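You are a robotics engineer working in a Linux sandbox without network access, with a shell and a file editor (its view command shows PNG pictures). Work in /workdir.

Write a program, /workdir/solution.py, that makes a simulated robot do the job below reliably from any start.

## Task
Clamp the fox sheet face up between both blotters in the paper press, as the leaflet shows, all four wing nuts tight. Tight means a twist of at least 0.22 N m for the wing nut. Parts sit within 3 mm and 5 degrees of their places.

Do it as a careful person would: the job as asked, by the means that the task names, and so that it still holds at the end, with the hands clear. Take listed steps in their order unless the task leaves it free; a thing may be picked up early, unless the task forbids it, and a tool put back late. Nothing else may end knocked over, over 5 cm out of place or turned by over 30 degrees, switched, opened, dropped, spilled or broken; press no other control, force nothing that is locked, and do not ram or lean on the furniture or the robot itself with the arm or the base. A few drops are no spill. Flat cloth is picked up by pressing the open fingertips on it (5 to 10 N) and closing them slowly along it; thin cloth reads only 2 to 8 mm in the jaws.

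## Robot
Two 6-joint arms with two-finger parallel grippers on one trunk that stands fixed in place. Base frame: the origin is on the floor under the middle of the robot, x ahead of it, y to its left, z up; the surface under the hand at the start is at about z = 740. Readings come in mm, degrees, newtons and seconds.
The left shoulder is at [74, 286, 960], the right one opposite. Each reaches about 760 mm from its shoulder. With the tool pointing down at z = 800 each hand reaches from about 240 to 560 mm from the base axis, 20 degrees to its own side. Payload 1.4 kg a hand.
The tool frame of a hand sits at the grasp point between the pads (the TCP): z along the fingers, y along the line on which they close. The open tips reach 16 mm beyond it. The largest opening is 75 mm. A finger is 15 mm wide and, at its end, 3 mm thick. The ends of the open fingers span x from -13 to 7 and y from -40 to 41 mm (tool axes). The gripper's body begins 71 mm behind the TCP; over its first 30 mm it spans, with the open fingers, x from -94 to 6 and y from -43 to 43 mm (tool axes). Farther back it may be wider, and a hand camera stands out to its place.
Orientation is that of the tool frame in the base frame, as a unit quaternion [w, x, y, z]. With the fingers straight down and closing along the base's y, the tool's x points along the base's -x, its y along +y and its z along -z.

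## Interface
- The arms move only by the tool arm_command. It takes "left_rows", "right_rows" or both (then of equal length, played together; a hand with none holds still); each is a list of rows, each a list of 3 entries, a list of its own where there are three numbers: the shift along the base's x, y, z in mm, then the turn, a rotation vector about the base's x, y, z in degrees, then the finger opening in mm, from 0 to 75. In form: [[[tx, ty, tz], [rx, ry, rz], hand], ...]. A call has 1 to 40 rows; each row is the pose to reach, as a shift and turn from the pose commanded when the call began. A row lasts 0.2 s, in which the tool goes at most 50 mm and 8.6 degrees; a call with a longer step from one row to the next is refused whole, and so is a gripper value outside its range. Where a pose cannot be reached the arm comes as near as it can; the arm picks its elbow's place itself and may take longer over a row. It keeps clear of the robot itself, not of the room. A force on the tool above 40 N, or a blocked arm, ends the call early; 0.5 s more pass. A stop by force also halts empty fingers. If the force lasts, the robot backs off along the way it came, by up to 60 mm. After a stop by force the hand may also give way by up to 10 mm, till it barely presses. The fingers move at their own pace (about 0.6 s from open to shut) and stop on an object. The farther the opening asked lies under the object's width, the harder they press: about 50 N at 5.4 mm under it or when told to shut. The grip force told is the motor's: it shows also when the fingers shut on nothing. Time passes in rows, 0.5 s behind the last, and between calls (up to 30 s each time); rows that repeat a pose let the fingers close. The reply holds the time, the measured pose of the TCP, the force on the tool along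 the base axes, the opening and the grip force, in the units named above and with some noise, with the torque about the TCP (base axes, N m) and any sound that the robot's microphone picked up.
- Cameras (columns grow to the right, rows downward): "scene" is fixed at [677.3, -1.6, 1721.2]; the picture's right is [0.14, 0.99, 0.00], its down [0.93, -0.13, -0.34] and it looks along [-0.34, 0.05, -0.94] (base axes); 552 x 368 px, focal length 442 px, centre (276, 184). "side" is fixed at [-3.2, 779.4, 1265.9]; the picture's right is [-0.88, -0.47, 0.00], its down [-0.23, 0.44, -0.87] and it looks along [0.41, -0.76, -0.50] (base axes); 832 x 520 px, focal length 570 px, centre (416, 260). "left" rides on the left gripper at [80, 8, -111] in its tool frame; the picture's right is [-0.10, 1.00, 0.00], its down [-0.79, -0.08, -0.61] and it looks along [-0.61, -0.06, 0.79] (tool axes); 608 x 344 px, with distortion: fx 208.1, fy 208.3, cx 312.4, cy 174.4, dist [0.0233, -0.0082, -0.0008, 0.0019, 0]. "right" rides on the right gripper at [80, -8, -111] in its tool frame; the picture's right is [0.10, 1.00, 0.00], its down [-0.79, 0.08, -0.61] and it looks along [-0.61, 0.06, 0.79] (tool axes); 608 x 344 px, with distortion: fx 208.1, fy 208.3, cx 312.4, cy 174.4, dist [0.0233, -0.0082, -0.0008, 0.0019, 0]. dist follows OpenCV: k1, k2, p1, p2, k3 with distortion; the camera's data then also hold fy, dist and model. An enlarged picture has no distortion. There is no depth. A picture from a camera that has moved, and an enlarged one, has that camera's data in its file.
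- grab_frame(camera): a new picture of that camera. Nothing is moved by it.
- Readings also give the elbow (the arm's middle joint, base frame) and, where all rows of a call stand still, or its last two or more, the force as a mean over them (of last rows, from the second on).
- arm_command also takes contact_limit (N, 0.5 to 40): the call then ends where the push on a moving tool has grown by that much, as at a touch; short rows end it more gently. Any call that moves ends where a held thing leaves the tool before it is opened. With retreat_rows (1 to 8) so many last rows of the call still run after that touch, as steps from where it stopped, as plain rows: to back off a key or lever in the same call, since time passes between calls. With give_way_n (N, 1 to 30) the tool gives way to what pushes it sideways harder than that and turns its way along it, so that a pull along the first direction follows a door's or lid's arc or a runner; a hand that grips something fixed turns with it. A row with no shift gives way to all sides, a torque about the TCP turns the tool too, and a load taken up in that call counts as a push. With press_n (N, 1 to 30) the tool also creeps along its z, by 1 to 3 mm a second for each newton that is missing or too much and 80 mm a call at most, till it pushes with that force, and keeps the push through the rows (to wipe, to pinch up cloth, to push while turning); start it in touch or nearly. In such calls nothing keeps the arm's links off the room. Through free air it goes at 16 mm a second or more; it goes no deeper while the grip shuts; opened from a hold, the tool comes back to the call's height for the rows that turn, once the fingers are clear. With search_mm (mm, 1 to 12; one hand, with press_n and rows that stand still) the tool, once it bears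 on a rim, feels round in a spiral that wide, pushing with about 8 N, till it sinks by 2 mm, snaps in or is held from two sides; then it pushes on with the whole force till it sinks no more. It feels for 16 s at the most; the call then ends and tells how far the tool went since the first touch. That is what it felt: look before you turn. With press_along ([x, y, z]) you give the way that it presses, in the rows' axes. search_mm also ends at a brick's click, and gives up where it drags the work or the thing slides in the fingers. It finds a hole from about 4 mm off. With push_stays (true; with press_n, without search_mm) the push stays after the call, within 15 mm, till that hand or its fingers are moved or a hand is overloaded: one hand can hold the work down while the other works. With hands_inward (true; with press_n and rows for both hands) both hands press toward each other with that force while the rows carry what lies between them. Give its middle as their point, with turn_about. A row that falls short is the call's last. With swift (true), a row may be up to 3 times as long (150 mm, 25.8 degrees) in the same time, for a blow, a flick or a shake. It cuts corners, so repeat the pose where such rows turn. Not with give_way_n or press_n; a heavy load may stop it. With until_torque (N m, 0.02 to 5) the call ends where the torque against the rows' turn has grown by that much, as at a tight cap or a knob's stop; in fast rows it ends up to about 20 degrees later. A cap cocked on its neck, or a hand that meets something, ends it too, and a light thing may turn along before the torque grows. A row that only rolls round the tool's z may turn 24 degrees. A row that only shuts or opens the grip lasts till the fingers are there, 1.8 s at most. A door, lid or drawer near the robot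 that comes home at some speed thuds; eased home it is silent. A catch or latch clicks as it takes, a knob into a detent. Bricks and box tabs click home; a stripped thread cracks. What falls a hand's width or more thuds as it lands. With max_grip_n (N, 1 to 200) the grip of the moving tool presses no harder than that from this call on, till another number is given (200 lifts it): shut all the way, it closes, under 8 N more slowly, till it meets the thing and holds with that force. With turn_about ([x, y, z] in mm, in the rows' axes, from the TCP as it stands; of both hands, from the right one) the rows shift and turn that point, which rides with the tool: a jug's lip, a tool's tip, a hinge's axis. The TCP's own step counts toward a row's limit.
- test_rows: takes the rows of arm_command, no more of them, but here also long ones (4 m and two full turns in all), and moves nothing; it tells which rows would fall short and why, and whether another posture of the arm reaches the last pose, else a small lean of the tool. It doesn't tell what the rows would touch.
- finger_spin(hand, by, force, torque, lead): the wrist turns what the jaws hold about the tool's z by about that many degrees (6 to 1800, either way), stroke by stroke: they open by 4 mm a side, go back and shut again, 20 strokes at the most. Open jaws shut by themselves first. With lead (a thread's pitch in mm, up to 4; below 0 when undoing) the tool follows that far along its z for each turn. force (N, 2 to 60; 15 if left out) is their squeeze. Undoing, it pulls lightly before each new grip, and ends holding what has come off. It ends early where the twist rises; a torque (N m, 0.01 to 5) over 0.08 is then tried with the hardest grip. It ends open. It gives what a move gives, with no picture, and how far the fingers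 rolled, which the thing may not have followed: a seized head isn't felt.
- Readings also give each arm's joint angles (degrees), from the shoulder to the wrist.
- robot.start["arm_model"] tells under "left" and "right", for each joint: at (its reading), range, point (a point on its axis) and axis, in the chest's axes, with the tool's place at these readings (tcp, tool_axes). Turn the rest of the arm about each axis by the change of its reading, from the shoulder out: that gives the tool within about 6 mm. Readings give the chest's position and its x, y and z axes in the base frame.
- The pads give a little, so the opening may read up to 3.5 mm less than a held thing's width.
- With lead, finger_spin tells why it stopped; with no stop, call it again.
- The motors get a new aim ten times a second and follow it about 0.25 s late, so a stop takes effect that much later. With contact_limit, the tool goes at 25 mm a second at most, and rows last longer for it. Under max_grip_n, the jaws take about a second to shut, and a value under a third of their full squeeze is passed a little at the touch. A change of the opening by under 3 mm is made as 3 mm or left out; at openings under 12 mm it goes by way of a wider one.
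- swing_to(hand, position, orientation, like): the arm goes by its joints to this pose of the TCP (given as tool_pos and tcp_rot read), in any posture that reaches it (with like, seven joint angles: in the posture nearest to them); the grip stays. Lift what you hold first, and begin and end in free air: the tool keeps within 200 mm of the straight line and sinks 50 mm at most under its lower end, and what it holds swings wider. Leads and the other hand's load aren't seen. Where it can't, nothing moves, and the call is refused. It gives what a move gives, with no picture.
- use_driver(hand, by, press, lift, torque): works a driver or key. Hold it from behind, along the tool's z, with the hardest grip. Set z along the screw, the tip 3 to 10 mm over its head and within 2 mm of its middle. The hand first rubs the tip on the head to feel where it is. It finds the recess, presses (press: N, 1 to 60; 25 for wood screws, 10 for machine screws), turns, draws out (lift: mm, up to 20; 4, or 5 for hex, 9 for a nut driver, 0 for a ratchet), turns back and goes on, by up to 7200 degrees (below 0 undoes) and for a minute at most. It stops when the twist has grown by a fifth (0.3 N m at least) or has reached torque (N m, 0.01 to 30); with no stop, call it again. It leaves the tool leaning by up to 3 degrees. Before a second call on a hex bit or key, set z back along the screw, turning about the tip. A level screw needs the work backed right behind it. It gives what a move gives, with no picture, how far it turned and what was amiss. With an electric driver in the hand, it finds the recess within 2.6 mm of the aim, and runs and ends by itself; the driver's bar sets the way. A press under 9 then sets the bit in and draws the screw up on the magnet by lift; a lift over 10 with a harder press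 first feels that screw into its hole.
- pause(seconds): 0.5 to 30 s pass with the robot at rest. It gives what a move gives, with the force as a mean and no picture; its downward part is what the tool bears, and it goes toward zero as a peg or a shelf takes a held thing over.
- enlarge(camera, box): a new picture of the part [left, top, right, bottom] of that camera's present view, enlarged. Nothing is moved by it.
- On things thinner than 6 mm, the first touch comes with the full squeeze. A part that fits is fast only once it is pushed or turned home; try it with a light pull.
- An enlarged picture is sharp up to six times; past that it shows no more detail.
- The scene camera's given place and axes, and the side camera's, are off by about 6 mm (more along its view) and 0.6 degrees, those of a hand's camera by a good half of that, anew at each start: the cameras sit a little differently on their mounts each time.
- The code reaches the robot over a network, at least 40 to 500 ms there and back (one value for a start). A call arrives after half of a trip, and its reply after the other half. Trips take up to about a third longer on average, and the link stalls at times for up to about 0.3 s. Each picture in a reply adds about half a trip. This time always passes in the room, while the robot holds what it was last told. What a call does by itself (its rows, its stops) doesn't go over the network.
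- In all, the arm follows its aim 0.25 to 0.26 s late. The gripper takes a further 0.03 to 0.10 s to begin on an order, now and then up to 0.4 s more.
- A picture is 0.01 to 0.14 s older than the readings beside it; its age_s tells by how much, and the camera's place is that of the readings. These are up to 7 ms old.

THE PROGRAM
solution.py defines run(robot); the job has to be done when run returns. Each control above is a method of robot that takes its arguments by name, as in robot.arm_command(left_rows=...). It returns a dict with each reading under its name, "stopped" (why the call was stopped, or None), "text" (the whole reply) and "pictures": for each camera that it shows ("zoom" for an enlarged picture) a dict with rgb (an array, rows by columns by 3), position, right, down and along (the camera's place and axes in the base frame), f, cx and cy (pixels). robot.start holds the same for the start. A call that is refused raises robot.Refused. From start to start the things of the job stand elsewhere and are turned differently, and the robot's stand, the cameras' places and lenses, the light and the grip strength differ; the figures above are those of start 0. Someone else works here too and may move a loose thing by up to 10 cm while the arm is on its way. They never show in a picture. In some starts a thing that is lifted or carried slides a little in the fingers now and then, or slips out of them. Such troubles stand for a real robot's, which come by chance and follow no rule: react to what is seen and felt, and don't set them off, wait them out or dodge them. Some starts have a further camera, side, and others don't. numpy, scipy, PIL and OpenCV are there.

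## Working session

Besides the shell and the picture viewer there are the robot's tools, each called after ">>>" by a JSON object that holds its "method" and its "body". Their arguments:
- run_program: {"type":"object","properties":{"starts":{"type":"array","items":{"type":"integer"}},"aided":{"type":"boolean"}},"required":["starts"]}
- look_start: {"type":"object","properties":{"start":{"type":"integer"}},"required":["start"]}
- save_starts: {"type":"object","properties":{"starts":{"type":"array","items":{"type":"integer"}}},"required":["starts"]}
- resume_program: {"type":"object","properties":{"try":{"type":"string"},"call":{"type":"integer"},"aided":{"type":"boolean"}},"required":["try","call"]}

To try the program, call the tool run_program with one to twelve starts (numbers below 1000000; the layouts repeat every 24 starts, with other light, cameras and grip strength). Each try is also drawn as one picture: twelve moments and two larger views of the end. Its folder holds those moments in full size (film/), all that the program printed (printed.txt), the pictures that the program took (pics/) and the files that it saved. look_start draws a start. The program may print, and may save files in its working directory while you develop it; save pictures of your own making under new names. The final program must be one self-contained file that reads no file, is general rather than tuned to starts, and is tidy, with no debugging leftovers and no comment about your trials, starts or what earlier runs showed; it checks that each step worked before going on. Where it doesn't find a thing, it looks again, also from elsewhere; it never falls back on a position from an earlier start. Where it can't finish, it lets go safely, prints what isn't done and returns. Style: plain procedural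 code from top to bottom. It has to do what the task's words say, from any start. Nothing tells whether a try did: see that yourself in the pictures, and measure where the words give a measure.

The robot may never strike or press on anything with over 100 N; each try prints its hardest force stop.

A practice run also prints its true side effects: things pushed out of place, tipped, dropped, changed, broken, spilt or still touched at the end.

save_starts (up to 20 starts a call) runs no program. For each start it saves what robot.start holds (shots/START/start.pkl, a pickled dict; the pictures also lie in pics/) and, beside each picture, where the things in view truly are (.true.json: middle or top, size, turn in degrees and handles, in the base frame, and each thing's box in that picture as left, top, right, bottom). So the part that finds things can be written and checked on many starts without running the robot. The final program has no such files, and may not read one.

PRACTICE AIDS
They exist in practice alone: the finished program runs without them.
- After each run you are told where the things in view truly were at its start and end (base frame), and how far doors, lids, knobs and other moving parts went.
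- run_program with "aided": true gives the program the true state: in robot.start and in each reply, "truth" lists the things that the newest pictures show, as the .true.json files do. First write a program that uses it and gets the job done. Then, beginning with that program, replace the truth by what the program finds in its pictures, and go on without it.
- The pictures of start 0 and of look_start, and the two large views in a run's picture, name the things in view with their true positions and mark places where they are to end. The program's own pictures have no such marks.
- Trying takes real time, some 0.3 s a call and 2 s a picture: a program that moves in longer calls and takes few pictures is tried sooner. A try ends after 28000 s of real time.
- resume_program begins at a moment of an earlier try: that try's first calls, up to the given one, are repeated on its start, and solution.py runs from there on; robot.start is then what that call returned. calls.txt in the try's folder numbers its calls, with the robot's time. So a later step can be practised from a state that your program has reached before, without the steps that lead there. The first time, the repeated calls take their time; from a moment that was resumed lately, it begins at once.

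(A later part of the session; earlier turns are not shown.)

```bash
cd /workdir && cat src/e_survey.py src/dev.py
```

```text
# ---------------------------------------------------------------- finding the things

MAP = np.stack(np.meshgrid(np.arange(180, 820, 2.0), np.arange(-600, 820, 2.0), indexing="ij"), -1)
# Where the sheets stand in their rack, in the order in which they are laid.
SLOTS = [(BLOTTER, 2, 67), (FOX, 49, 57.5), (BLOTTER, -48, 67)]


def new_part(kind, T, state="loose"):
    return SimpleNamespace(kind=kind, T=T, state=state, offset=np.zeros(3))


def box_of(part):
    return part.T @ flat(*part.kind.middle), part.kind.half


def stud_foot(i):
    return apply(job.base, STUDS[i])


def obstacles():
    """Boxes (pose, half sizes) round everything that the arms must keep clear of."""
    if not job.surveyed:
        return {"unknown": (flat(750, 0, 750), (500, 1200, 130))}
    boxes = {"trunk": (np.eye(4), TRUNK),
             "table": (job.board @ flat(200, 0, -58), (410, 1200, 50)),
             "board": (job.board @ flat(0, 0, -20), (*BOARD, 20)),
             "leaflet": (job.board @ pose(rot(Y, 31), [255, 60, 120]), (6, 270, 165)),
             "shirts": (job.board @ flat(100, -850, 40), (250, 380, 60)),
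             "base": (job.base @ flat(0, 0, -11), (*PRESS, 11)),
             "rack": (job.rack @ flat(0, 0, 14), (50, 70, 14))}
    for i, stud in enumerate(STUDS):
        boxes["stud%d" % i] = (job.base @ flat(*stud + STUD_HEIGHT / 2 * Z), (4, 4, STUD_HEIGHT / 2))
    if job.plate.state != "held":
        boxes["plate"] = (job.plate.T @ flat(0, 0, PLATE_THICK / 2), (*PRESS, PLATE_THICK / 2))
        boxes["handle"] = (job.plate.T @ flat(0, 0, HANDLE_TOP / 2), (*HANDLE, HANDLE_TOP / 2))
    for part in job.sheets + job.washers + job.nuts:
        if part.state != "held":
            boxes[name_of(part)] = box_of(part)
    return boxes


def name_of(part):
    return "handle" if part is job.plate else "part%d" % id(part)


def map_points(z):
    return np.dstack([MAP, np.full(MAP.shape[:2], z)])


def top_down(view, z):
    """The view drawn as a map of the level z, and which of the map's cells it shows."""
    return sample(view.image, project(view, map_points(z))), in_sight(view, map_points(z))


def masked_mean(values, mask, kernel):
    total, weight = (cv2.filter2D(a.astype("f4"), -1, kernel.astype("f4"), borderType=cv2.BORDER_CONSTANT)
                     for a in (values * mask, mask))
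    return total / np.maximum(weight, 0.5 * kernel.sum())


def peaks(score, apart, count):
    """Map cells of the highest scores, at least so many mm apart."""
    score, cells = score.copy(), []
    for _ in range(count):
        cell = np.unravel_index(score.argmax(), score.shape)
        if score[cell] > 0:
            cells.append(cell)
        score[np.linalg.norm(MAP - MAP[cell], axis=2) < apart] = 0
    return cells


def rectangles(evidence, half, z, yaws, allowed, count):
    """Poses of the rectangles that best match a map of evidence for (1) and against (-1) them."""
    reach = 2 * int(np.hypot(*half) / 2) + 20
    offsets = np.stack(np.meshgrid(*[np.arange(-reach, reach + 1, 2.0)] * 2, indexing="ij"), -1)
    scores = []
    for yaw in yaws:
        beyond = (np.abs(offsets @ rot(Z, yaw)[:2, :2]) - half).max(-1)
        kernel = np.where(beyond < 0, 1, -1.0 * (beyond < 18)).astype("f4")
        scores.append(cv2.filter2D(evidence.astype("f4"), -1, kernel, borderType=cv2.BORDER_CONSTANT))
    scores = np.array(scores)
    return [flat(*MAP[cell], z, yaws[scores[:, cell[0], cell[1]].argmax()])
            for cell in peaks(scores.max(0) * allowed, 150, count)]


def over_board(points, margin):
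    return (np.abs(apply(inv(job.board), points)[..., :2]) < np.add(BOARD, margin)).all(-1)


def find_board(view):
    image, shown = top_down(view, BOARD_Z)
    bare = shown & (woody(image) < 0.2) & (bluish(image) < 0.2) & (image[..., 1] > 30)
    near = (np.abs(MAP - [490, 100]) < [200, 350]).all(-1)
    table, board = np.percentile(greenness(image)[bare & near], [15, 85])
    evidence = (2 * ramp(greenness(image), table, board) - 1) * bare
    boards = rectangles(evidence, BOARD, BOARD_Z, np.arange(-8, 8.1, 1), near, 1)
    if not boards:
        raise Trouble("the drawing board was not found")
    rim = [along_sides(corners(BOARD), 40) + (green_inside,)]
    job.board = fit(view, boards[0], rim, [10, 10, 0.01, 0.01, 0.01, 2], [6, 4, 2])[0]


def wooden_rectangles(view):
    image, shown = top_down(view, 762)
    wood = np.maximum(woody(image), bluish(image) * (job.sheets[0].state == "laid"))
    evidence = (2 * wood - 1) * shown * (apply(inv(job.board), map_points(762))[..., 0] > -BOARD[0] - 25)
    return rectangles(evidence, PRESS, 762, np.arange(0, 180, 5), over_board(map_points(762), 60), 3)


def whole_board(margin):
    return apply(job.board, corners(np.add(BOARD, margin)))


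def locate_base(view, guess, reach):
    return locate(view, BASE, swivelled(guess, (0, -4, 4)), reach, [30, 30, 30, 5, 5, 5])


def locate_plate(view, guess, reach):
    """The plate as it lies like the guess, or tilted from that where this fits clearly better."""
    guesses = nudged(best_overlaps(view, PLATE, swivelled(guess, (0, -4, 4)), reach)[0])
    level, level_fit = best_fit(view, PLATE, guesses, 5, [30, 30, 3, 0.3, 0.3, 5], 0.94)
    tilted, tilted_fit = best_fit(view, PLATE, [level] + guesses, 5, [30, 30, 4, 3, 3, 5], max(0.85, level_fit - 0.02))
    return (tilted, tilted_fit) if tilted_fit > level_fit + 0.03 else (level, level_fit)


def find_base(view):
    """The base by the outline on its top; once its height is known, also by its rim, as sheets may hide that outline."""
    for T in wooden_rectangles(view):
        close, T = scene_view(apply(T, corners(PRESS)), 35), levelled(T, BASE_Z)
        if job.base is None:
            base, found = locate_base(close, T, 30)
        else:
            base, found = locate(close, RIMMED_BASE, swivelled(T, (0, -4, 4)), 30, [30, 30, 0.02, 0.02, 0.02, 5])
        show("base", close, T[:3, 3], found)  # DEV
        if found > 0.6:
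            return base
    return None


def find_plate(view):
    """The plate on the board or, once it is laid, on the press."""
    laid = job.plate.state == "laid"
    for T in wooden_rectangles(view):
        if laid or np.linalg.norm((T - job.base)[:2, 3]) > 120:
            close = scene_view(apply(T, corners(PRESS)), 35)
            plate, found = locate_plate(close, levelled(T, job.plate.T[2, 3] if laid else BOARD_Z), 30)
            show("plate", close, T[:3, 3], found)  # DEV
            if found > 0.55:
                return plate
    return None


def slot_pose(rack, index):
    kind, y, z = SLOTS[index]
    return rack @ pose(rot(X, 2 if kind is FOX else -2) @ np.c_[-X, Z, Y], [0, y, z])


def find_rack(view):
    """Finds the rack by the blotters that stand in it; returns its pose or None."""
    standing = [i for i in (0, 2) if job.sheets[i].state == "racked"]
    blotters = make_kind([apply(slot_pose(np.eye(4), i), BLOTTER.body[0]) for i in standing], bluish, blue_inside, 5)
    image, shown = top_down(view, 830)
    allowed = shown & over_board(map_points(830), 30) & (box_distance(job.base, (*PRESS, 99), map_points(830)) > 30)
    for cell in peaks(cv2.GaussianBlur((bluish(image) * allowed).astype("f4"), (0, 0), 20), 100, 2):
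        guesses = [flat(*MAP[cell], BOARD_Z, yaw) @ flat(*-blotters.middle * [1, 1, 0]) for yaw in range(-24, 25, 4)]
        close = scene_view(apply(guesses[6], np.vstack(blotters.body)), 45)
        rack, found = locate(close, blotters, guesses, 45, [30, 30, 2, 1, 1, 5])
        show("rack", close, rack[:3, 3], heading(rack[:3, 0]), found)  # DEV
        if found > 0.35:
            return levelled(rack, BOARD_Z)
    return None


def hidden_by_things(view, z, on_plate):
    """Which cells of the map of the level z are covered by the large things or hidden behind them."""
    bodies = [apply(job.plate.T, PLATE.body[1]), apply(job.rack, block((70, 70), 0, 28))]
    bodies += [apply(sheet.T, sheet.kind.body[0]) for sheet in job.sheets if sheet.state == "racked"]
    bodies += [apply(job.base, cylinder(20, 0, 45) + stud) for stud in STUDS]
    bodies += [] if on_plate else [apply(job.base, BASE.body[0]), apply(job.plate.T, PLATE.body[0])]
    mask = np.zeros(view.image.shape[:2], "u1")
    for body in bodies + view.screens:
        if apply(inv(view.T), body)[:, 2].min() > 20:
            cv2.fillConvexPoly(mask, cv2.convexHull(project(view, body).astype("i4")), 1)
    return sample(mask.astype("f4"), project(view, map_points(z))) > 0.1


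def over_plate(points):
    return (np.abs(apply(inv(job.plate.T), points)[..., :2]) < PRESS).all(-1)


def floor_at(points, margin=0):
    """The height of what bears things at these points, with the board grown by the margin."""
    level = np.where(over_board(points, margin), BOARD_Z, TABLE_Z)
    return np.where(over_plate(points), job.plate.T[2, 3] + PLATE_THICK, level)


def resting(kind, R, point, level):
    """The pose of a part that is turned as R and rests on the level with its middle over the point."""
    T = pose(R, point - R @ kind.middle)
    return shifted(T, (level - apply(T, np.vstack(kind.body))[:, 2].min()) * Z)


def resting_poses(kind, point):
    """Groups of the ways in which a nut or a washer can lie at this place, the likeliest first."""
    levels = sorted({float(floor_at(point, margin)) for margin in (-14, 14)}, reverse=True)
    if kind is NUT:
        return [[resting(kind, rot(Z, yaw) @ rot(X, -tilt), point, level)
                 for tilt in tilts for yaw in range(0, 360 if tilt % 180 else 180, 15)]
                for level in levels for tilts in ((0, 90), (121, 180))]
    poses = [resting(kind, np.eye(3), point, level) for level in levels]
    local = apply(inv(job.board), point)
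    for axis in np.flatnonzero(np.abs(np.abs(local[:2]) - BOARD) < 14):
        across = np.cross(Z, job.board[:3, axis] * np.sign(local[axis]))
        poses += [pose(rot(across, tilt), [*point[:2], BOARD_Z + 1.5]) for tilt in (22, 40)]
    return [poses]


def press_in_front(view, point):
    """The body of the press, if that can hide a part which stands beside it at this point."""
    eye, spot = apply(inv(job.base), [view.T[:3, 3], point])[:, :2]
    beside = np.abs(spot) > PRESS
    if not beside.any() or (beside & (eye * np.sign(spot) > PRESS)).any():
        return []
    return [apply(job.base, block(PRESS, -17, (stack_height(3) + PLATE_THICK) * job.closed))]


def locate_small(view, kind, point, reach, likely=()):
    """The pose of a nut or a washer near the point, and how well it fits both the view and what it rests on.

    A hand's camera knows its own height less well than the fixed one.
    """
    def rated(guess, spread):
        T, found = best_fit(view, kind, [guess], 1 + reach / 6, spread)
        body = apply(T, np.vstack(kind.body))
        sunk, floating = (floor_at(body, -3) - body[:, 2]).max(), (body[:, 2] - floor_at(body, 3)).min()
        return T, found - 0.3 * ramp(max(sunk, floating) - doubt, 0, 4)

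    view.screens = view.screens + press_in_front(view, point)
    give = 4 if kind is NUT else 2 if floor_at(point, -14) == floor_at(point, 14) else 10
    best, doubt = (None, -1.0), 3 if view.T[2, 3] > 1400 else 12
    for guesses in [likely] * bool(likely) + resting_poses(kind, point):
        for guess in best_overlaps(view, kind, guesses, reach)[:4] + guesses[:1]:
            T, found = rated(guess, [20, 20, 1.5, give, give, 15])
            best = (T, found) if found > best[1] + 0.03 else best
            if best[1] > 0.85:
                break
        if best[1] > 0.85:
            break
    else:
        leaning, found = rated(best[0], [20, 20, 3, 20, 20, 15])
        best = (leaning, found) if found > best[1] + 0.12 else best
    fit(view, best[0], kind, [0.01] * 6, [2])  # DEV
    return best


def find_small(view, look, kind, parts, on_plate=False):
    """Adds to the parts the loose nuts or washers that the view shows, each confirmed by a closer look."""
    z = job.plate.T[2, 3] + PLATE_THICK + 6 if on_plate else BOARD_Z + 6
    image, shown = top_down(view, z)
    shown &= ~hidden_by_things(view, z, on_plate) & (over_plate(map_points(z)) == on_plate)
    radius = np.hypot(*np.mgrid[-30:31:2, -30:31:2])
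    inner = 10 if kind is WASHER else 14
    values = kind.likeness(image)
    score = (masked_mean(values, shown, radius < inner)
             - masked_mean(values, shown, (radius > inner + 4) & (radius < inner + 12)))
    if kind is WASHER and not on_plate:
        score *= 1 - ramp(cv2.blur(brassy(image).astype("f4"), (9, 9)), 0.05, 0.2)
    local = apply(inv(job.board), map_points(z))
    allowed = shown & over_board(map_points(z), 130) & (local[..., 0] > -BOARD[0] - 45) & (local[..., 0] < BOARD[0] + 22)
    for cell in peaks((score - 0.08) * allowed, 20, 14):
        if len(parts) == 4:
            break
        if any(np.linalg.norm(MAP[cell] - box_of(part)[0][:2, 3]) < 14 for part in parts):
            continue
        point = np.r_[MAP[cell], z]
        close = look(point, 35)
        T, found = locate_small(close, kind, point, 14)
        show("small", close, MAP[cell], score[cell], T[:3, 3], tilt_of(T), found)  # DEV
        if found > 0.55 and all(np.linalg.norm(T[:3, 3] - part.T[:3, 3]) > 12 for part in parts):
            parts.append(new_part(kind, T))


def viewpoints():
    """Wide views of the board, each with a way to look closer: from the fixed camera, then from the hands."""
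    for _ in range(2):
        yield scene_view(whole_board(100), 0), scene_view
    for arm, y in ((job.arms[0], 430), (job.arms[0], 130), (job.arms[1], -130), (job.arms[1], -330)):
        if not arm.held:
            travel(arm, pose(pointing_down(0, -20), [370, y, 960]), 75)
            yield hand_view(arm, whole_board(100), 0), lambda points, pad: hand_view(arm, points, pad)
            park(arm)


def search(finder, name):
    for view, _ in viewpoints():
        T = finder(view)
        if T is not None:
            return T
    raise Trouble("the %s was not found" % name)


def search_small(kind, parts, everywhere):
    """Finds the loose washers or nuts anew."""
    parts[:] = [part for part in parts if part.state != "loose"]
    for view, look in viewpoints():
        for on_plate in (False, True):
            if len(parts) < 4:
                find_small(view, look, kind, parts, on_plate)
        if len(parts) == 4 or not everywhere:
            return


def press_parts():
    return [part for part in job.sheets + [job.plate] + job.washers + job.nuts if part.state in ("laid", "on")]


def press_is_at(base):
    """Notes a new place of the base and of all that is on it; the base looks the same from both ends."""
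    base = base @ flat(0, 0, 0, 180 * (base[:3, 0] @ job.base[:3, 0] < 0))
    for part in press_parts():
        part.T = base @ inv(job.base) @ part.T
    job.base = base


def level_camera():
    """Finds the board and the base, and corrects the fixed camera so that the base is level and at its height."""
    find_board(scene_view(map_points(BOARD_Z)[::30, ::30], 0))
    base = search(find_base, "press base")
    job.base = levelled(base, BASE_Z)
    job.scene_pose = job.base @ inv(base) @ job.scene_pose
    find_board(scene_view(whole_board(100), 0))


def survey():
    """Finds all the things where they are now."""
    for arm in job.arms:
        park(arm)
    if job.base is None:
        level_camera()
    elif job.plate.state == "laid":
        plate = levelled(search(find_plate, "press"), BASE_Z)
        press_is_at(plate)
    else:
        press_is_at(levelled(search(find_base, "press base"), BASE_Z))
    if job.plate.state == "loose":
        job.plate.T = search(find_plate, "plate")
    if job.sheets[2].state == "racked":
        job.rack = search(find_rack, "rack of sheets")
    for i, sheet in enumerate(job.sheets):
        sheet.T = slot_pose(job.rack, i) if sheet.state == "racked" else sheet.T
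    if job.closed:
        check_studs()
    search_small(WASHER, job.washers, job.plate.state == "laid")
    search_small(NUT, job.nuts, job.plate.state == "laid")
    job.surveyed = True


# development aids
import pickle, time, os
np.set_printoptions(precision=2, suppress=True, linewidth=200)
_n = [0]
def log(*a):
    with open('log.txt', 'a') as f:
        print('[%.0f #%d]' % (getattr(job, 'now', 0), getattr(job, 'calls', 0)), *[('%.2f' % x if isinstance(x, (float, np.floating)) else x) for x in a], file=f)
def overlay(view):
    im = np.ascontiguousarray(view.image[:, :, ::-1].astype('u1'))
    v, uv, w, g = getattr(job, 'last_fit', (None,) * 4)
    if v is view:
        for p, gg, ww in zip(uv, g, w):
            if abs(p).max() < 5000: cv2.circle(im, (int(p[0]), int(p[1])), 1, (0, 255, 0) if gg > .3 else (0, 0, 255) if ww > .3 else (255, 0, 0), -1)
    return im
def show(name, view, *a, **extra):
    _n[0] += 1
    os.makedirs('dbg', exist_ok=True)
    f = 'dbg/%03d_%s' % (_n[0], name)
    cv2.imwrite(f + '.jpg', overlay(view), [1, 88])
    pickle.dump(dict(rgb=view.image.astype('u1'), T=view.T, f=view.f, centre=view.centre, screens=view.screens, tools=[tool_pose(x) for x in job.arms], gaps=[x.gap for x in job.arms], **extra), open(f + '.pkl', 'wb'))
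    log(f[4:], *a)
def load_view(f):
    d = pickle.load(open(f, 'rb'))
    return SimpleNamespace(image=d['rgb'].astype('f4'), **d)
class Spy:
    def __init__(s, r): s.r = r; s.start = r.start; s.Refused = r.Refused; job.calls = 0; job.truth = r.start.get('truth')
    def __getattr__(s, k):
        def call(**kw):
            job.calls += 1
            r = getattr(s.r, k)(**kw)
            job.now = r.get('time_s', getattr(job, 'now', 0))
            if r.get('truth'): job.truth = r['truth']
            odd = [l for l in r['text'].split('\n') if not l.startswith(('time_s', 'left_', 'right_', 'chest', 'left joints', 'right joints', 'taken')) and 'times; it has' not in l]
            if odd: log('   >>', k, ' | '.join(odd)[:400])
            return r
        return call
KINDS = dict(NUT=NUT, WASHER=WASHER, PLATE=PLATE, BLOTTER=BLOTTER, FOX=FOX)
class _P(pickle.Pickler):
    def persistent_id(s, o):
        for k, v in KINDS.items():
            if o is v: return k
class _U(pickle.Unpickler):
    def persistent_load(s, k): return KINDS[k]
def snapshot(name):
    d = {k: v for k, v in vars(job).items() if k not in ('robot', 'last_fit')}
    with open('state_%s.pkl' % name, 'wb') as f: _P(f).dump((d, job.robot.start))
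    log('snapshot', name)
def load_state(f):
    d, start = _U(open(f, 'rb')).load()
    vars(job).update(d)
    for a in job.arms: a.burden = getattr(a, 'burden', 0 * Z)
    for k, v in dict(setbacks=0, chance=np.random.default_rng(0), home=None, stacked=3, surveyed=True, troubled=False, closed=job.plate.state=='laid').items():
        if not hasattr(job, k): setattr(job, k, v)
    if not hasattr(job, 'seats'): job.seats = new_seats()
    return start
def restore(robot, f):
    start = load_state(f); calls = job.calls
    now = robot.start
    job.robot = Spy(robot); job.robot.start = start; job.calls = calls
    if 'left_tool_pos' in now: note(now)
def truth(name):
    return [t for t in job.truth if t['name'] == name]
def shot(name, cam, P, pad):
    if cam == 'side': v = enlarged('side', camera_pose(job.robot.start['pictures']['side']), P, pad)
    elif cam == 'scene': v = scene_view(P, pad)
    else: v = hand_view(cam, P, pad)
    show(name, v); return v
def record(arm, part, options):
    with open('moves.pkl', 'ab') as f: pickle.dump((arm.name, np.array([inverse(arm, T)[0] for T in part]), arm.q, arm.held and arm.held.kind.half[0], arm.force, arm.torque, arm.gap, list(options)), f)
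def rel(*names):
    if not job.truth: return
    job.robot.grab_frame(camera='scene')
    if not truth('press base'): return log('TRUE no base')
    b=truth('press base')[0]
    log('TRUE',b['centre'][:2],b['yaw'],[(t['name'][-5:],np.subtract(t['centre'],b['centre']).tolist(),wrap(t['yaw']-b['yaw'],180),t['tilt']) for name in names for t in truth(name) if t['tilt'] not in (88,92) and t is not b])

def resume(robot, name):
    import glob
    best = None
    for f in sorted(glob.glob('/workdir/runs/*/state_%s.pkl' % name))[::-1][:60]:
        d, _ = _U(open(f, 'rb')).load()
        miss = abs(d['now'] - robot.start['time_s'])
        if best is None or miss < best[0]: best = (miss, f)
        if miss < 1.2: break
    restore(robot, best[1]); log('RESUMED', best[1][14:], best[0])

def tr(name,near):
    job.robot.grab_frame(camera='scene')
    c=[t for t in job.truth if t['name']==name]
    if not c: log('TRUE none',name);return
    t=min(c,key=lambda t:np.linalg.norm(np.subtract(t['centre'],near)))
    log('TRUE',t['name'],t['centre'],t.get('yaw'),t.get('tilt'))
    return t

def probe(arm, seat):
    foot, gap, wings = come_to_nut(arm, seat)
    take_hub(arm, foot, wings_at(arm, foot, wings)[0])
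    q0 = arm.q.copy(); c0 = inverse(arm, arm.command)[0]; out = []
    for k in range(1, 30):
        T = turned(forward(arm, c0), forward(arm, q0)[:3, 3], Z, -1.2 * k)
        send(arm, [T, T, T])
        out.append((round(float(q0[5] - arm.q[5]), 1), round(float(arm.torque[2]), 2)))
        if arm.torque[2] > 0.6: break
    log('PROBE', seat.index, out)
    send(arm, [forward(arm, arm.q)]); fingers(arm, NUT_OPENING)
    log('PROBE went', wings - see_nut(arm, seat, foot, gap, wings + np.arange(0, 180, 15))[2])
    rise(arm, 35)
```

```bash
cd /workdir && grep -n -E "hover|lower |seat |TROUBLE|PLAN|plate room|TRUE|>>" runs/051_start82/log.txt | sed -n 1,200p | grep -v "blotter\b.*fox" | awk 'f||/plate room/{f=1;print}' | cut -c1-210 | head -60; grep -h -o "left the tool.*" runs/05*/log.txt | sort | uniq -c | head; grep -h "TROUBLE.*left" runs/051*/log.txt | head -3; cat src/a_geom.py | head -60
```

```text
359:[636 #437] plate room 5.50
360:[636 #437] PLAN left [ 0.77  0.   -0.64]
364:[653 #447]    >> arm_command stopped in row 10 (left hand): the held thing left the tool; the commanded pose is now the measured one
365:[653 #447] TROUBLE lay_plate Trouble('the arm was stopped: stopped in row 10 (left hand): the held thing left the tool; the commanded pose is now the measured one')
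380:[668 #472] plate room 6.95
381:[668 #472] PLAN left [ 0.77  0.   -0.64]
390:[698 #487] hover [-1.98 -0.77 -1.03  0.01 -0.37  0.38] [ 0.06  0.13 -0.09 -0.42  0.13 -0.05]
393:[703 #492] hover [ 1.09  1.24  1.21  0.11 -0.42  0.12] [ 0.02  0.11  0.01 -0.51 -0.04 -0.06]
395:[707 #496] hover [ 0.09  1.21  0.41  0.01 -0.02 -0.04] [ 0.02  0.11  0.01 -0.46  0.15 -0.06]
397:[708 #498] hover [ 0.    0.66  0.34 -0.06 -0.   -0.26] [ 0.02  0.11  0.01 -0.46  0.2  -0.06]
398:[708 #499] TRUE [558.0, 200.0] -90.00 [('plate', [1.0, 0.0, 52.0], 0.0, 1)]
399:[712 #500] lower -0.15 [ 1.12 -0.23 29.75  0.13 -0.26  0.41] [-1.6  1.3  1. ]
400:[716 #501] lower 0.24 [ 1.74 -0.36 30.14  0.01 -1.03  0.34] [-6.   1.2  2.5]
401:[716 #502] TRUE [558.0, 200.0] -90.00 [('plate', [2.0, 0.0, 46.0], 1.0, 1)]
404:[722 #507] hover [-1.56  1.02  0.74 -0.03 -0.11  0.51] [-0.06  0.17  0.12 -0.48  0.22 -0.03]
407:[726 #512] hover [ 1.68  0.16  2.42  0.1  -0.43  0.05] [-0.    0.03  0.25 -0.51  0.12 -0.08]
410:[731 #517] hover [0.47 0.3  0.66 0.14 0.11 0.04] [ 0.    0.03  0.15 -0.54  0.21  0.04]
411:[731 #518] TRUE [558.0, 200.0] -90.00 [('plate', [-2.0, 1.0, 51.0], 0.0, 1)]
412:[735 #519] lower -5.08 [-2.63 -0.01 24.82 -0.21 -0.03  0.01] [ 1.3 -1.2 -3.5]
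413:[740 #520] lower -13.99 [-3.19  0.93 15.91 -0.09 -0.43  0.11] [ 0.8 -0.2 -4. ]
415:[746 #523] seat 10.78 10.75 [-9.1  1.7  8.3]
417:[749 #525] seat 10.75 10.72 [-13.    1.6  10.6]
419:[752 #527] seat 10.72 10.60 [-11.8   1.1  11.1]
421:[756 #529] seat 10.60 10.50 [-15.    1.5  12.6]
424:[763 #534] hover [-4.12  3.57  1.04 -0.04 -0.24  1.44] [-0.03  0.14  0.15 -0.6   0.21 -0.  ]
426:[766 #537] hover [-0.17 -0.12  0.54  0.02  0.02 -0.09] [-0.05  0.04  0.29 -0.28  0.25 -0.04]
427:[766 #538] TRUE [565.0, 199.0] -90.00 [('plate', [-7.0, 1.0, 48.0], 0.0, 1)]
428:[769 #539] lower 4.92 [ 3.78  0.3  34.82  0.04 -1.37  0.27] [-2.1  0.3  1.6]
429:[777 #540] lower -11.04 [ 1.3   0.69 18.86 -0.07 -1.13  0.37] [ 0.9 -0.3 -4.6]
431:[783 #543] TROUBLE lay_plate Trouble('the plate is not in the hand as it was')
446:[809 #572] plate room 11.70
447:[809 #572] PLAN left [ 0.64  0.   -0.77]
457:[844 #591] hover [-3.73  6.9  -1.01  0.28 -0.02  0.53] [-0.1   0.04  0.05 -0.53  0.04  0.  ]
459:[846 #594] hover [-0.24 -1.06 -1.19 -0.1   0.41  0.08] [-0.04  0.07 -0.01 -0.47  0.16  0.06]
461:[848 #596] hover [-0.23 -1.   -0.98 -0.04  0.35  0.1 ] [-0.04  0.07 -0.01 -0.47  0.09  0.06]
463:[850 #598] hover [ 0.01  0.43 -1.25  0.11  0.36  0.34] [-0.04  0.07 -0.01 -0.47  0.05  0.06]
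464:[850 #599] TRUE [539.0, 205.0] -89.00 [('plate', [1.0, 0.0, 57.0], -1.0, 1)]
465:[854 #600] lower -5.82 [-1.03 -0.89 24.08 -0.21 -0.09 -0.46] [-0.1 -0.5 -3.3]
466:[858 #601] lower -14.20 [-2.29 -0.23 15.7  -0.26 -0.13 -0.1 ] [-0.5 -0.4 -3.6]
468:[863 #604] seat 5.76 6.56 [-7.8  1.9  8.6]
470:[867 #606] seat 6.56 5.64 [-9.2  0.4  9.1]
472:[870 #608] seat 5.64 5.67 [-9.5  1.8 11.3]
474:[873 #610] seat 5.67 5.70 [-12.1   1.5  15.9]
478:[883 #617] hover [-3.31  3.31  2.18 -0.05 -0.23 -0.09] [-0.05  0.16 -0.02 -0.53  0.04  0.07]
481:[888 #622] hover [ 0.01  5.37  0.   -0.06 -0.05  0.28] [ 0.09 -0.08 -0.08 -0.45  0.07  0.02]
483:[890 #625] hover [ 0.28 -0.99  0.2   0.05 -0.17 -0.26] [ 0.08 -0.09 -0.02 -0.43  0.01 -0.03]
486:[894 #630] hover [ 0.49  1.22  0.09  0.7  -0.3   0.59] [ 0.08 -0.09 -0.02 -0.46  0.   -0.03]
487:[894 #631] TRUE [540.0, 205.0] -89.00 [('plate', [-3.0, -1.0, 54.0], -1.0, 0)]
488:[898 #632] lower 0.06 [-1.73 -0.92 29.96 -0.72  0.1  -0.59] [-0.6  0.1 -0.8]
489:[903 #633] lower -14.97 [-2.63  0.22 14.93 -0.67 -0.03 -0.23] [ 0.4  0.  -3.9]
491:[909 #636] seat 6.71 6.84 [-3.7  0.9  6.4]
493:[912 #638] seat 6.84 6.77 [-9.   0.3 10.4]
495:[915 #640] seat 6.77 6.82 [-8.8  0.3 11. ]
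497:[919 #642] seat 6.82 6.73 [-13.9   1.6  14.6]
500:[927 #648] TROUBLE lay_plate Trouble('the plate is not in the hand as it was')
515:[954 #677] plate room 10.92
516:[954 #677] PLAN left [ 0.71  0.   -0.71]
526:[992 #698] hover [-1.83  3.29 -0.5  -0.14 -0.19  0.36] [ 0.07  0.1  -0.15 -0.43 -0.08 -0.03]
529:[996 #703] hover [-0.22  0.14 -0.16  0.18  0.01 -0.1 ] [ 0.09  0.02  0.04 -0.46 -0.06 -0.03]
530:[996 #704] TRUE [540.0, 204.0] -89.00 [('plate', [1.0, 1.0, 53.0], 0.0, 1)]
     18 left the tool; the commanded pose is now the measured one
     16 left the tool; the commanded pose is now the measured one')
[1067 #746] TROUBLE put_nuts Trouble('the arm was stopped: stopped in row 7 (right hand): the held thing left the tool; the commanded pose is now the measured one')
[1304 #882] TROUBLE put_nuts Trouble('the arm was stopped: stopped in row 3 (left hand): the held thing left the tool; the commanded pose is now the measured one')
[969 #644] TROUBLE put_nuts Trouble('the arm was stopped: stopped in row 7 (right hand): the held thing left the tool; the commanded pose is now the measured one')
"""Loads the paper press: blotter, fox sheet, blotter, plate, washers, wing nuts.

Lengths are in mm and angles in degrees. A pose is a 4 x 4 matrix. The fixed camera finds
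the parts; each arm is calibrated against the outline on the press base, and its hand
camera guides every grasp and every insertion.
"""
import itertools
import re
from types import SimpleNamespace

import cv2
import numpy as np
from scipy.optimize import least_squares
from scipy.spatial.transform import Rotation

X, Y, Z = np.eye(3)
FLIP = np.diag([-1.0, 1.0, -1.0])

# Heights; the board's top is taken as the datum and the arms are calibrated to it.
TABLE_Z, BOARD_Z, BASE_Z = 740.0, 748.0, 770.5

# Half sizes and other dimensions of the parts.
BOARD, TRUNK = (160.0, 395.0), (177.0, 300.0, 850.0)
PRESS = (118.0, 95.0)
OUTLINE = (85.7, 64.9)
STUDS = np.array([[98.0, 75, 0], [-98, 75, 0], [-98, -75, 0], [98, -75, 0]])
STUD_HEIGHT = 34.5
PLATE_THICK = 12.0
HANDLE, HANDLE_TOP = (50.0, 11.0), 38.0

job = SimpleNamespace()


class Trouble(Exception):
    """A step did not work."""


# ---------------------------------------------------------------- geometry

def rot(axis, degrees):
    return cv2.Rodrigues(np.radians(degrees) * np.asarray(axis, float))[0]


def turn_of(R):
    return Rotation.from_matrix(R).as_rotvec(degrees=True)


def unit(v):
    v = np.asarray(v, float)
    return v / (np.linalg.norm(v, axis=-1, keepdims=True) + 1e-12)


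def pose(R, p):
    T = np.eye(4)
    T[:3, :3], T[:3, 3] = R, p
    return T


def flat(x, y, z, yaw=0.0):
    return pose(rot(Z, yaw), [x, y, z])
```

```bash
cd /workdir && cat src/h_sheets.py
```

```text
# ---------------------------------------------------------------- sheets

SHEET_OPENING, SHEET_BITE = 26, 28
# The lower finger lets a sheet sink between these openings, until its end is this high over the stack.
EASING_OPENINGS, FINGER_CLEAR = (42, 66), 3.5
# Let go at this tilt, a sheet is neither drawn along by the finger nor pushed away by it.
NEUTRAL_TILT = 36
# The sheets are laid this much short, as they move on a little when they leave the finger.
LAID_SHORT = (1.0, 1.2, 2.3)
# A sheet is slid with the nearly shut fingers, whose lowest corner presses on it; on wood it needs more force.
SLIDING_OPENING, SLIDING_FORCES, HARDEST_SLIDING = 4, (4.0, 1.5, 1.5), 8.0
SLIDING_CORNERS = np.array(list(itertools.product((6.0, -5.5), (5, -5), [16])))
# The joints that slide it, and the friction of the leaning wrist in degrees.
SLIDING_JOINTS, WRIST_DRAG = [1, 3, 4], 1.6
# How far from its middle, on the mean, a sliding sheet rubs on what lies under it.
RUB_RADIUS = 55


def stack_height(count):
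    return sum(2 * sheet.kind.half[2] for sheet in job.sheets[:count])


def sheet_places(index):
    """The poses in which the sheet may be laid on the base; a blotter may lie either way up."""
    kind = job.sheets[index].kind
    return [job.base @ flat(0, 0, stack_height(index) + kind.half[2], yaw) @ pose(rot(Y, flip), LAID_SHORT[index] * Y)
            for yaw in (0, 180) for flip in ((0,) if kind is FOX else (0, 180))]


def propped(place, kind, tilt):
    """The sheet with its far edge at its place and its held edge raised."""
    return turned(place, apply(place, -kind.half[1] * Y), unit(np.cross(place[:3, 1], Z)), tilt)


def sheet_grip(kind, side, lean):
    """The tool in the sheet's axes, holding the middle of its top edge."""
    R = np.c_[side * X, side * Z, -Y] @ rot(Y, -lean)
    return pose(R, (kind.half[1] - SHEET_BITE) * Y - R @ (16 * Z))


def lower_finger(R, opening):
    """From the TCP to the end of the lower finger: the middle of its inner face, and how much lower it reaches."""
    return R @ [0, -np.sign(R[2, 1]) * opening / 2, 16], 3 * abs(R[2, 1]) + 6 * abs(R[2, 0])


def easing_down(place, kind, hold, tilt):
    """The tool pose in which the opened lower finger holds the sheet's edge by its very end, just over the stack."""
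    R, up_finger = (propped(place, kind, tilt) @ inv(hold))[:3, :3], propped(place, kind, tilt)[:3, 1]
    tip, under = lower_finger(R, EASING_OPENINGS[1])
    last = np.degrees((FINGER_CLEAR + under + 7 * up_finger[2]) / (2 * kind.half[1]))
    return pose(R, apply(propped(place, kind, last), kind.half[1] * Y) - 7 * up_finger - tip)


def way_out(T, place):
    return [shifted(T, back * place[:3, 1] + up * Z) for back, up in ((13, 3), (22, 9), (22, 40))]


def plan_laying(arm, index, grip):
    """The rating, the place and the tilt for each way to lay a sheet that is held so."""
    kind, options = job.sheets[index].kind, []
    skip = [name_of(other) for other in job.sheets[:index + 1]]
    for place in sheet_places(index):
        for tilt in sorted(range(28, 70, 4), key=lambda tilt: abs(tilt - NEUTRAL_TILT)):
            held = propped(place, kind, tilt) @ grip
            low = easing_down(place, kind, inv(grip), tilt)
            poses = [low] + way_out(low, place)
            room = room_along(arm, [held, shifted(held, 30 * Z)] + poses)
            if (room > 2 and posture_ok(arm, held, 4, 8, skip)
                    and all(posture_ok(arm, T, 72, 7, skip + ["base"]) for T in poses)):
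                options.append((min(room, 8) - abs(tilt - NEUTRAL_TILT), place, tilt))
                break
    return options


def plan_sheet(index):
    """The arm and the grip that lay this sheet best, with room to spare."""
    sheet, options = job.sheets[index], []
    skip = [name_of(other) for other in job.sheets[:index + 1]]
    for arm, side, lean in itertools.product(job.arms, (1, -1), (-12, 0, 12, 24, 36)):
        grip = sheet_grip(sheet.kind, side, lean)
        room = room_along(arm, [sheet.T @ grip, shifted(sheet.T @ grip, 50 * Z)])
        if room > 2 and posture_ok(arm, sheet.T @ grip, SHEET_OPENING, 6, skip):
            options += [(rating + min(room - 8, 0) - abs(lean) / 4 - 2 * arm.side + whim(), arm, grip)
                        for rating, _, _ in plan_laying(arm, index, grip)]
    if not options:
        raise Trouble("no hand can bring the sheet to the press")
    return max(options, key=lambda o: o[0])[1:]


def take_sheet(arm, sheet, grip):
    above = shifted(sheet.T @ grip, 50 * Z)
    beside = shifted(above, 55 * sheet.T[:3, 2])
    travel(arm, beside if posture_ok(arm, beside, SHEET_OPENING, 10) else above, SHEET_OPENING)
    view = hand_view(arm, apply(sheet.T, sheet.kind.body[0]), 15)
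    view.screens.append(apply(sheet.T, block((56, 18), 0, 12) - (sheet.kind.half[1] - 9) * Y))
    guesses = [shifted(sheet.T, aside * sheet.T[:3, 2]) for aside in (0, 5, -5, 10, -10)]
    T, found = best_fit(view, sheet.kind, guesses, 5, [6, 6, 2, 1, 0.7, 3])
    show("sheet", view, between(sheet.T, T), found)  # DEV
    if found < 0.4:
        raise Trouble("a sheet is not where it was seen")
    sheet.T = T
    checked(glide(arm, shifted(T @ grip, 50 * Z), shifted(T @ grip, 38 * Z)))
    settle(arm, shifted(T @ grip, 38 * Z), 2.5)
    checked(glide(arm, T @ grip, speed=10))
    settle(arm, T @ grip, 1.2)
    take_hold(arm, sheet, 2 * sheet.kind.half[2])
    checked(rise(arm, 50, 12))


def see_held_sheet(arm):
    """Measures over the base how the sheet lies in the hand, and tells how far it has slid.

    Along its line of sight the camera tells little. A sheet that is missed time and again has fallen.
    """
    sheet, expected, pinch = arm.held, tool_pose(arm) @ arm.hold, apply(tool_pose(arm), 10 * Z)
    near, far = [(0, y, 0) for y in (0, -8, -16)], itertools.product(range(-42, 43, 12), (0, -10, -20), range(-20, 21, 10))
    for pad, slips, enough in ((25, near, 0.6), (70, far, 0.45)):
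        view = scene_view(apply(expected, sheet.kind.body[0]), pad)
        guesses = [turned(expected @ flat(x, y, 0), pinch, expected[:3, 2], turn) for x, y, turn in slips]
        T, found = best_fit(view, sheet.kind, guesses, 6, [5, 5, 0.02, 1, 1, 3])
        show("held", view, between(expected, T), found)  # DEV
        if found > enough:
            sight = unit(T[:3, 3] - view.T[:3, 3])
            off_plane = (T[:3, 3] - expected[:3, 3]) @ expected[:3, 2]
            carry(arm, inv(tool_pose(arm)) @ shifted(T, -0.7 * sight * off_plane / (sight @ expected[:3, 2])))
            return np.linalg.norm(between(expected, tool_pose(arm) @ arm.hold))
    if job.setbacks > 1 and progress() <= job.reached:
        let_go(arm, SHEET_OPENING, "laid")
        sheet.T = job.base @ flat(0, 0, stack_height(job.stacked + 1))
    raise Trouble("the sheet is not in the hand as it was")


def check_base():
    """Makes sure with the fixed camera that the base, as far as it shows, still stands where it did."""
    view = scene_view(apply(job.base, corners(PRESS)), 15)
    view.screens += [apply(tool_pose(arm) @ arm.hold, arm.held.kind.body[0]) for arm in job.arms if arm.held]
    T, found = fit(view, job.base, RIMMED_BASE, [3, 3, 0.02, 0.02, 0.02, 1], [8, 5, 3])
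    show("base", view, between(job.base, T), found)  # DEV
    if found < 0.25 or np.linalg.norm(between(job.base, T)) > (3.5 if found < 0.6 else 1.5):
        raise Trouble("the base is not where it was")


def height_error(arm):
    """How much higher the fingertips are than the arm's model says, going by the base in the hand's camera."""
    view, tip = hand_view(arm, apply(job.base, corners(PRESS)), 10), apply(tool_pose(arm), 16 * Z)
    view.screens.append(apply(tool_pose(arm) @ arm.hold, arm.held.kind.body[0]))
    guesses = [shifted(job.base, 6 * way) for way in (0 * Z, Z, -Z, X, -X, Y, -Y)]
    seen, found = best_fit(view, RIMMED_BASE, guesses, 6, [6, 6, 6, 1.5, 1.5, 1.5], 0.75)
    show("drift", view, apply(job.base @ inv(seen), tip) - tip, between(seen, job.base)[3:], found, hold=arm.hold)  # DEV
    return np.clip((apply(job.base @ inv(seen), tip) - tip)[2], -8, 5) if found > 0.4 else -3


def ease_down(arm, place, tilt, error):
    """Lets the held edge sink on the lower finger, the last bit by the opening alone: a falling sheet shifts the others."""
    sheet, low = arm.held, easing_down(place, arm.held.kind, arm.hold, tilt)
    let_go(arm, EASING_OPENINGS[0], "laid")
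    sheet.T = place
    checked(glide(arm, low, speed=10))
    above = between(low, tool_pose(arm))[2] + error
    if above > 4.5:
        dip(arm, above - 2)
        above = between(low, tool_pose(arm))[2] + error
    log("ease", between(low, tool_pose(arm)), above)  # DEV
    fingers(arm, EASING_OPENINGS[1] + 2 * above / abs(low[2, 1]))
    checked(glide(arm, *way_out(tool_pose(arm), place), speed=6))


def lay_sheet(arm, index):
    """Holds the sheet's far edge just over its line, lets the near edge down and draws the finger out."""
    sheet = arm.held
    for _ in range(3):
        options = plan_laying(arm, index, inv(arm.hold))
        if not options:
            raise Trouble("the hand cannot lay the sheet as it holds it")
        _, place, tilt = max(options, key=lambda o: o[0])
        log("PLAN", arm.name, tilt, inv(arm.hold)[:3, 2])  # DEV
        wanted = propped(place, sheet.kind, tilt)
        travel(arm, shifted(wanted, 30 * Z) @ inv(arm.hold))
        if see_held_sheet(arm) < 15:
            break
    check_base()
    T = shifted(wanted, 11 * Z) @ inv(arm.hold)
    checked(glide(arm, T, speed=10))
    settle(arm, T, 1.2, 3)
    error = height_error(arm)
    see_held_sheet(arm)
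    checked(glide(arm, shifted(wanted, (2.5 - max(0, error)) * Z) @ inv(arm.hold), speed=4))
    log("touch", between(wanted, tool_pose(arm) @ arm.hold), arm.force)  # DEV
    ease_down(arm, place, tilt, error)
    park(arm)


def rough_offset(view, index):
    """About where a laid blotter is, by the blue that it shows; blue over the lower one's margin tells nothing."""
    image, shown = top_down(view, BASE_Z)
    if index:
        lower, fox = (box_distance(sheet.T, (*sheet.kind.half[:2], 99), map_points(BASE_Z)) for sheet in job.sheets[:2])
        shown &= (lower > 1) | (fox < -1)
    yaws, near = heading(job.base[:3, 0]) + np.arange(-24, 25, 2), np.linalg.norm(MAP - job.base[:2, 3], axis=2) < 80
    for T in rectangles((2 * bluish(image) - 1) * shown, BLOTTER.half[:2], BASE_Z, yaws, near, 1):
        T = inv(job.base) @ T
        return np.r_[T[:2, 3], heading(T[:3, 0])]
    raise Trouble("a sheet is not on the base")


def without_wood(view):
    """The view with the base's wood, its shades and its outline evenly light, and with what is blue dark."""
    wood = sample(view.image, project(view, apply(job.base, along_sides(corners(np.subtract(PRESS, 6)), 20)[0])))
    blue = view.image[..., 2:] - view.image[..., :1] * np.percentile(wood[:, 2] / (wood[:, 0] + 1), 35)
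    return SimpleNamespace(**{**vars(view), "image": np.clip(120 - blue, 0, 120).repeat(3, 2).astype("f4")})


def see_laid(index, afresh):
    """Measures a laid sheet's offset from its place (shift and turn in the base's axes); tells whether it was seen.

    The upper blotter shows a clear edge only where it juts over the lower one, elsewhere a faint shade.
    """
    sheet = job.sheets[index]
    level = job.base @ flat(0, 0, stack_height(index + 1) - sheet.kind.half[2])
    view = scene_view(apply(level, corners(sheet.kind.half)), 35)
    reach = 24 if afresh and sheet.kind is FOX else 7
    if afresh and sheet.kind is BLOTTER:
        sheet.offset = rough_offset(view, index)
        log("rough", sheet.offset)  # DEV
    P, D = along_sides(corners(sheet.kind.half), 30)
    normals = np.cross(D, Z)
    levers = np.c_[normals[:, :2], np.radians(np.cross(P, normals)[:, 2])]
    shown = in_sight(view, apply(level, P)) & uncovered(view.T[:3, 3], apply(level, P), view.screens, 4)

    def seen(view, rule):
        expected, span = level @ flat(*sheet.offset[:2], 0, sheet.offset[2]), reach * pixels_per_mm(view, level)
        spots, _, strength = find_edges(view, expected, P, D, rule, span)
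        job.last_fit = view, spots, strength * shown, strength * shown  # DEV
        jut = ((apply(inv(level), back_project(view, spots, level[2, 3])) - P) * normals).sum(1)
        return jut, strength * shown / max(shown.sum(), 40)

    clear_jut, clear = seen(view, blue_outside) if sheet.kind is FOX else seen(without_wood(view), dark_inside)
    faint_jut, faint = seen(view, shaded_outside) if index == 2 else (0, 0 * clear)
    beneath = levers @ job.sheets[0].offset if index == 2 else -99
    best = sheet.offset
    for step, count in ((1, reach), (0.15, 8)):
        shifts = np.arange(-count, count + 1) * step
        trials = best + np.array(list(itertools.product(shifts, shifts, np.arange(-8, 9) * step * 0.6)))
        juts = trials @ levers.T
        score = (np.exp(-((np.maximum(juts, beneath) - clear_jut) / (0.6 + step)) ** 2 / 2) @ clear
                 + (np.exp(-((juts - faint_jut) / (0.6 + step)) ** 2 / 2) * (juts < beneath - 1)) @ faint / 2)
        best = trials[np.argmax(score - 0.002 * np.linalg.norm(trials - sheet.offset, axis=1))]
    show("laid", view, index, best, score.max(), shown.sum())  # DEV
    if score.max() > 0.3:
        sheet.offset, sheet.T = best, level @ flat(*best[:2], 0, best[2])
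    return score.max() > 0.3


def sheet_offset(index):
    check_base()
    if not see_laid(index, True):
        raise Trouble("a sheet is not on the base")
    return job.sheets[index].offset


def amiss(offset):
    """The shift of a sheet with this offset, and as much of its turn, in radians, as is worth correcting."""
    return offset * [1, 1, 0], np.radians(offset[2] - np.clip(offset[2], -1.5, 1.5))


def way_home(offset, spot):
    """The shift that takes a spot of a sheet with this offset to where the spot belongs."""
    shift, turn = amiss(offset)
    return -shift - turn * np.cross(Z, spot)


def left_askew(offset, spot):
    """How many mm the sheet is still out of place, by its turn about the spot, when that spot is drawn home."""
    shift, turn = amiss(offset)
    return abs(RUB_RADIUS ** 2 * turn - np.cross(spot, shift)[2]) / np.hypot(RUB_RADIUS, np.linalg.norm(spot))


def touching_corner(R):
    """From the TCP to the lowest point of the nearly shut fingers."""
    points = SLIDING_CORNERS @ R.T
    return points[points[:, 2] < points[:, 2].min() + 1].mean(0)


def sliding_step(arm, q, corner, shift):
    """The change of the sliding joints that shifts the touching corner so."""
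    step = np.zeros(6)
    step[SLIDING_JOINTS] = np.linalg.solve(levers(arm, q + arm.errors[:6], corner)[SLIDING_JOINTS].T, shift)
    return step


def sliding_room(arm, q, skip):
    """The room that the hand has to spare in this posture, with a wide berth for the studs."""
    T = true_pose(arm, q)
    others = [name for name in obstacles() if not name.startswith("stud")]
    return min(room_for(arm, T, SLIDING_OPENING, skip, lift=25), clearance(tool_balls(T, SLIDING_OPENING), others) - 9)


def sliding_poses(sheet, spot):
    """The rating, the arm and the tool pose of each way to put the fingertips on the spot.

    The hand leans far over, so that the soft wrist keeps the touch light, with its camera to one side.
    """
    skip = [name_of(other) for other in job.sheets if other.state == "laid"]
    outline = apply(sheet.T, along_sides(corners(sheet.kind.half), 8)[0])
    point, shift = apply(sheet.T, spot + sheet.kind.half[2] * Z), job.base[:3, :3] @ way_home(sheet.offset, spot)
    for arm, lean, turn in itertools.product(job.arms, (28, 34, 40, 46, 52), (-105, -92, -80, 80, 92, 105)):
        outward = unit((point - arm.root) * [1, 1, 0])
        R = rot(np.cross(outward, Z), lean) @ pointing_down(heading(outward) + turn)
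        corner = touching_corner(R)
        T = pose(R, point - corner)
        q, room = joints_for(arm, T)
        if room > 4:
            end = q + sliding_step(arm, q, corner, unit(shift) * min(np.linalg.norm(shift) + 4, 16))
            room = min(sliding_room(arm, q, skip), sliding_room(arm, end, skip))
        if room > 0 and joints_for(arm, T)[1] > 4:
            shown = uncovered(job.scene_pose[:3, 3], outline, arm_bodies(arm, q), 4).reshape(2, 2, -1)
            slope = np.degrees(np.arcsin(unit(levers(arm, q, corner)[3])[2]))
            yield (min(room, 10) - abs(abs(slope) - 38) / 2 + 2 * shown.sum((0, 2)).min()
                   - 3 * max(0, outward @ unit(shift)) + (point - sheet.T[:3, 3]) @ shift / 150 + whim(), arm, T)


def plan_sliding(sheet):
    """The spot, the arm and the tool pose with which a laid sheet is best drawn to its place."""
    spots = np.array(list(itertools.product((-50, -25, 0, 25, 50), (-34, -17, 0, 17, 34), [0])), float)
    options, tried = [], 0
    for spot in sorted(spots, key=lambda spot: left_askew(sheet.offset, spot)):
        poses = list(sliding_poses(sheet, spot))
        options += [(rating - 7 * max(0.7, left_askew(sheet.offset, spot)), spot, arm, T) for rating, arm, T in poses]
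        tried += bool(poses)
        if tried == 8:
            break
    if not options:
        raise Trouble("no hand can reach a sheet that is out of place")
    return max(options, key=lambda o: o[0])[1:]


def bearing(arm, q):
    """The joint command under which the tool at q bears its burden and no joint is urged on."""
    return q + arm.sag - SOFTNESS * load_torques(arm, q)


def touch_lightly(arm, height):
    """Swings the fingertips down by the wrist until they rest on something, which is expected with the TCP that high."""
    arm.burden, lead = 1.5 * Z, WRIST_DRAG
    for _ in range(18):
        before = tool_pose(arm)[2, 3]
        checked(send(arm, joint_rows(arm, [bearing(arm, arm.q) + lead * np.eye(6)[3]], 3)))
        if before - tool_pose(arm)[2, 3] < 0.8:
            if before < height + 2.5 or lead > WRIST_DRAG + 1.2:
                return
            lead += 0.7
    raise Trouble("the fingertips did not get down on the sheet")


def draw_home(arm, index, spot, corner):
    """Draws the sheet under the fingertips step by step, and presses harder where it does not follow them."""
    sheet, each, goal = job.sheets[index], np.arange(6), arm.q.copy()
    leads = np.outer([0, 1, -1], FRICTION_BAND)
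    leads[:, 3] = WRIST_DRAG, WRIST_DRAG, 0
    fingertip, slipped, least = tool_pose(arm)[:3, :3].T @ corner, 0 * Z, 1.5
    arm.burden = SLIDING_FORCES[index] * Z
    for _ in range(20):
        home = job.base[:3, :3] @ way_home(sheet.offset, spot)
        near_edge = (np.abs(spot + slipped @ sheet.T[:3, :3]) > sheet.kind.half - 10)[:2].any()
        if np.linalg.norm(home) < 0.7 or np.linalg.norm(slipped) > 20 or near_edge:
            break
        step = sliding_step(arm, arm.q, corner, unit(home) * np.clip(0.8 * np.linalg.norm(home), least, 5))
        way = (np.sign(step) * (np.abs(step) > [1, 0.06, 1, 0.2, 0.1, 1])).astype(int)
        goal[SLIDING_JOINTS] = (arm.q + step)[SLIDING_JOINTS]
        tip_was, spot_was = apply(tool_pose(arm), fingertip), apply(sheet.T, spot)
        q0 = arm.q  # DEV
        checked(send(arm, joint_rows(arm, [bearing(arm, goal) + leads[way, each]], 2)))
        leads[way, each] += 0.6 * (goal - arm.q) * np.abs(way) * (each != 3)
        if not see_laid(index, False):
            break
        followed = apply(sheet.T, spot) - spot_was
        slip = (apply(tool_pose(arm), fingertip) - tip_was - followed) * [1, 1, 0]
        slipped, least = slipped + slip, 1.5 * (np.linalg.norm(followed) < 0.3)
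        if slip @ unit(home) > 1.2 and np.linalg.norm(slipped) > 3:
            arm.burden = min(1.4 * arm.burden[2], HARDEST_SLIDING) * Z
        outward = unit((tool_pose(arm)[:3, 3] - arm.root) * [1, 1, 0])  # DEV
        log("  drag", np.array([home @ outward, np.cross(outward, home)[2]]), "want", step[SLIDING_JOINTS], "got", (arm.q - q0)[:5], "e", (inverse(arm, arm.command)[0] - arm.q)[SLIDING_JOINTS], "slip", np.array([slip @ outward, np.cross(outward, slip)[2]]), arm.burden[2])  # DEV
    log("slid", sheet.offset, np.linalg.norm(slipped), arm.burden[2])  # DEV


def slide_sheet(index):
    """Rests the fingertips on a laid sheet and draws it toward its place under the fixed camera."""
    sheet = job.sheets[index]
    spot, arm, T = plan_sliding(sheet)
    q, corner = joints_for(arm, T)[0], touching_corner(T[:3, :3])
    log("slide with", arm.name, spot[:2], left_askew(sheet.offset, spot), T[:3, 2], q, sheet.offset)  # DEV
    lift = np.eye(6)[3] / levers(arm, q, corner)[3, 2]
    travel(arm, shifted(true_pose(arm, q + 10 * lift), 15 * Z), SLIDING_OPENING)
    checked(glide(arm, true_pose(arm, q + 10 * lift), speed=8))
    touch_lightly(arm, T[2, 3])
    log("touched", between(T, tool_pose(arm)), arm.q - q)  # DEV
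    if see_laid(index, False):
        draw_home(arm, index, spot, corner)
    checked(send(arm, joint_rows(arm, [bearing(arm, arm.q)], 4)))
    arm.burden = 0 * Z
    checked(send(arm, joint_rows(arm, [bearing(arm, arm.q + 12 * lift)], 4)))
    checked(rise(arm, 25, 8))
    park(arm)


def true_up(index):
    """Measures a laid sheet and slides it to its place where that is needed."""
    for shift, turn in ((1.2, 2.5), (1.2, 2.8), (1.2, 3), (1.5, 3), (1.5, 3.2), (1.8, 3.4), (2.1, 3.6), (2.4, 3.8)):
        offset = sheet_offset(index)
        if np.hypot(*offset[:2]) < shift and abs(offset[2]) < turn:
            return
        slide_sheet(index)
        rel("blotter", "fox sheet")  # DEV
    raise Trouble("a sheet could not be brought to its place")


def check_face(sheet):
    points = apply(sheet.T, box_points((60, 40, 0), 2))
    view = scene_view(points, 5)
    colours = sample(view.image, project(view, points))
    if np.mean(contrast(colours, np.percentile(colours, 90, axis=0)) > 0.12) < 0.04:
        raise Trouble("the fox sheet does not lie face up")


def stack_sheets():
    for index, sheet in enumerate(job.sheets):
        if sheet.state == "racked":
            arm, grip = plan_sheet(index)
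            take_sheet(arm, sheet, grip)
        if sheet.state == "held":
            lay_sheet(holder_of(sheet), index)
            rel("blotter", "fox sheet"); snapshot("laid%d" % index)  # DEV
        if index == job.stacked:
            true_up(index)
            if sheet.kind is FOX:
                check_face(sheet)
                see_laid(0, False)
            job.stacked += 1
    rel("blotter", "fox sheet"); snapshot("sheets")  # DEV
```

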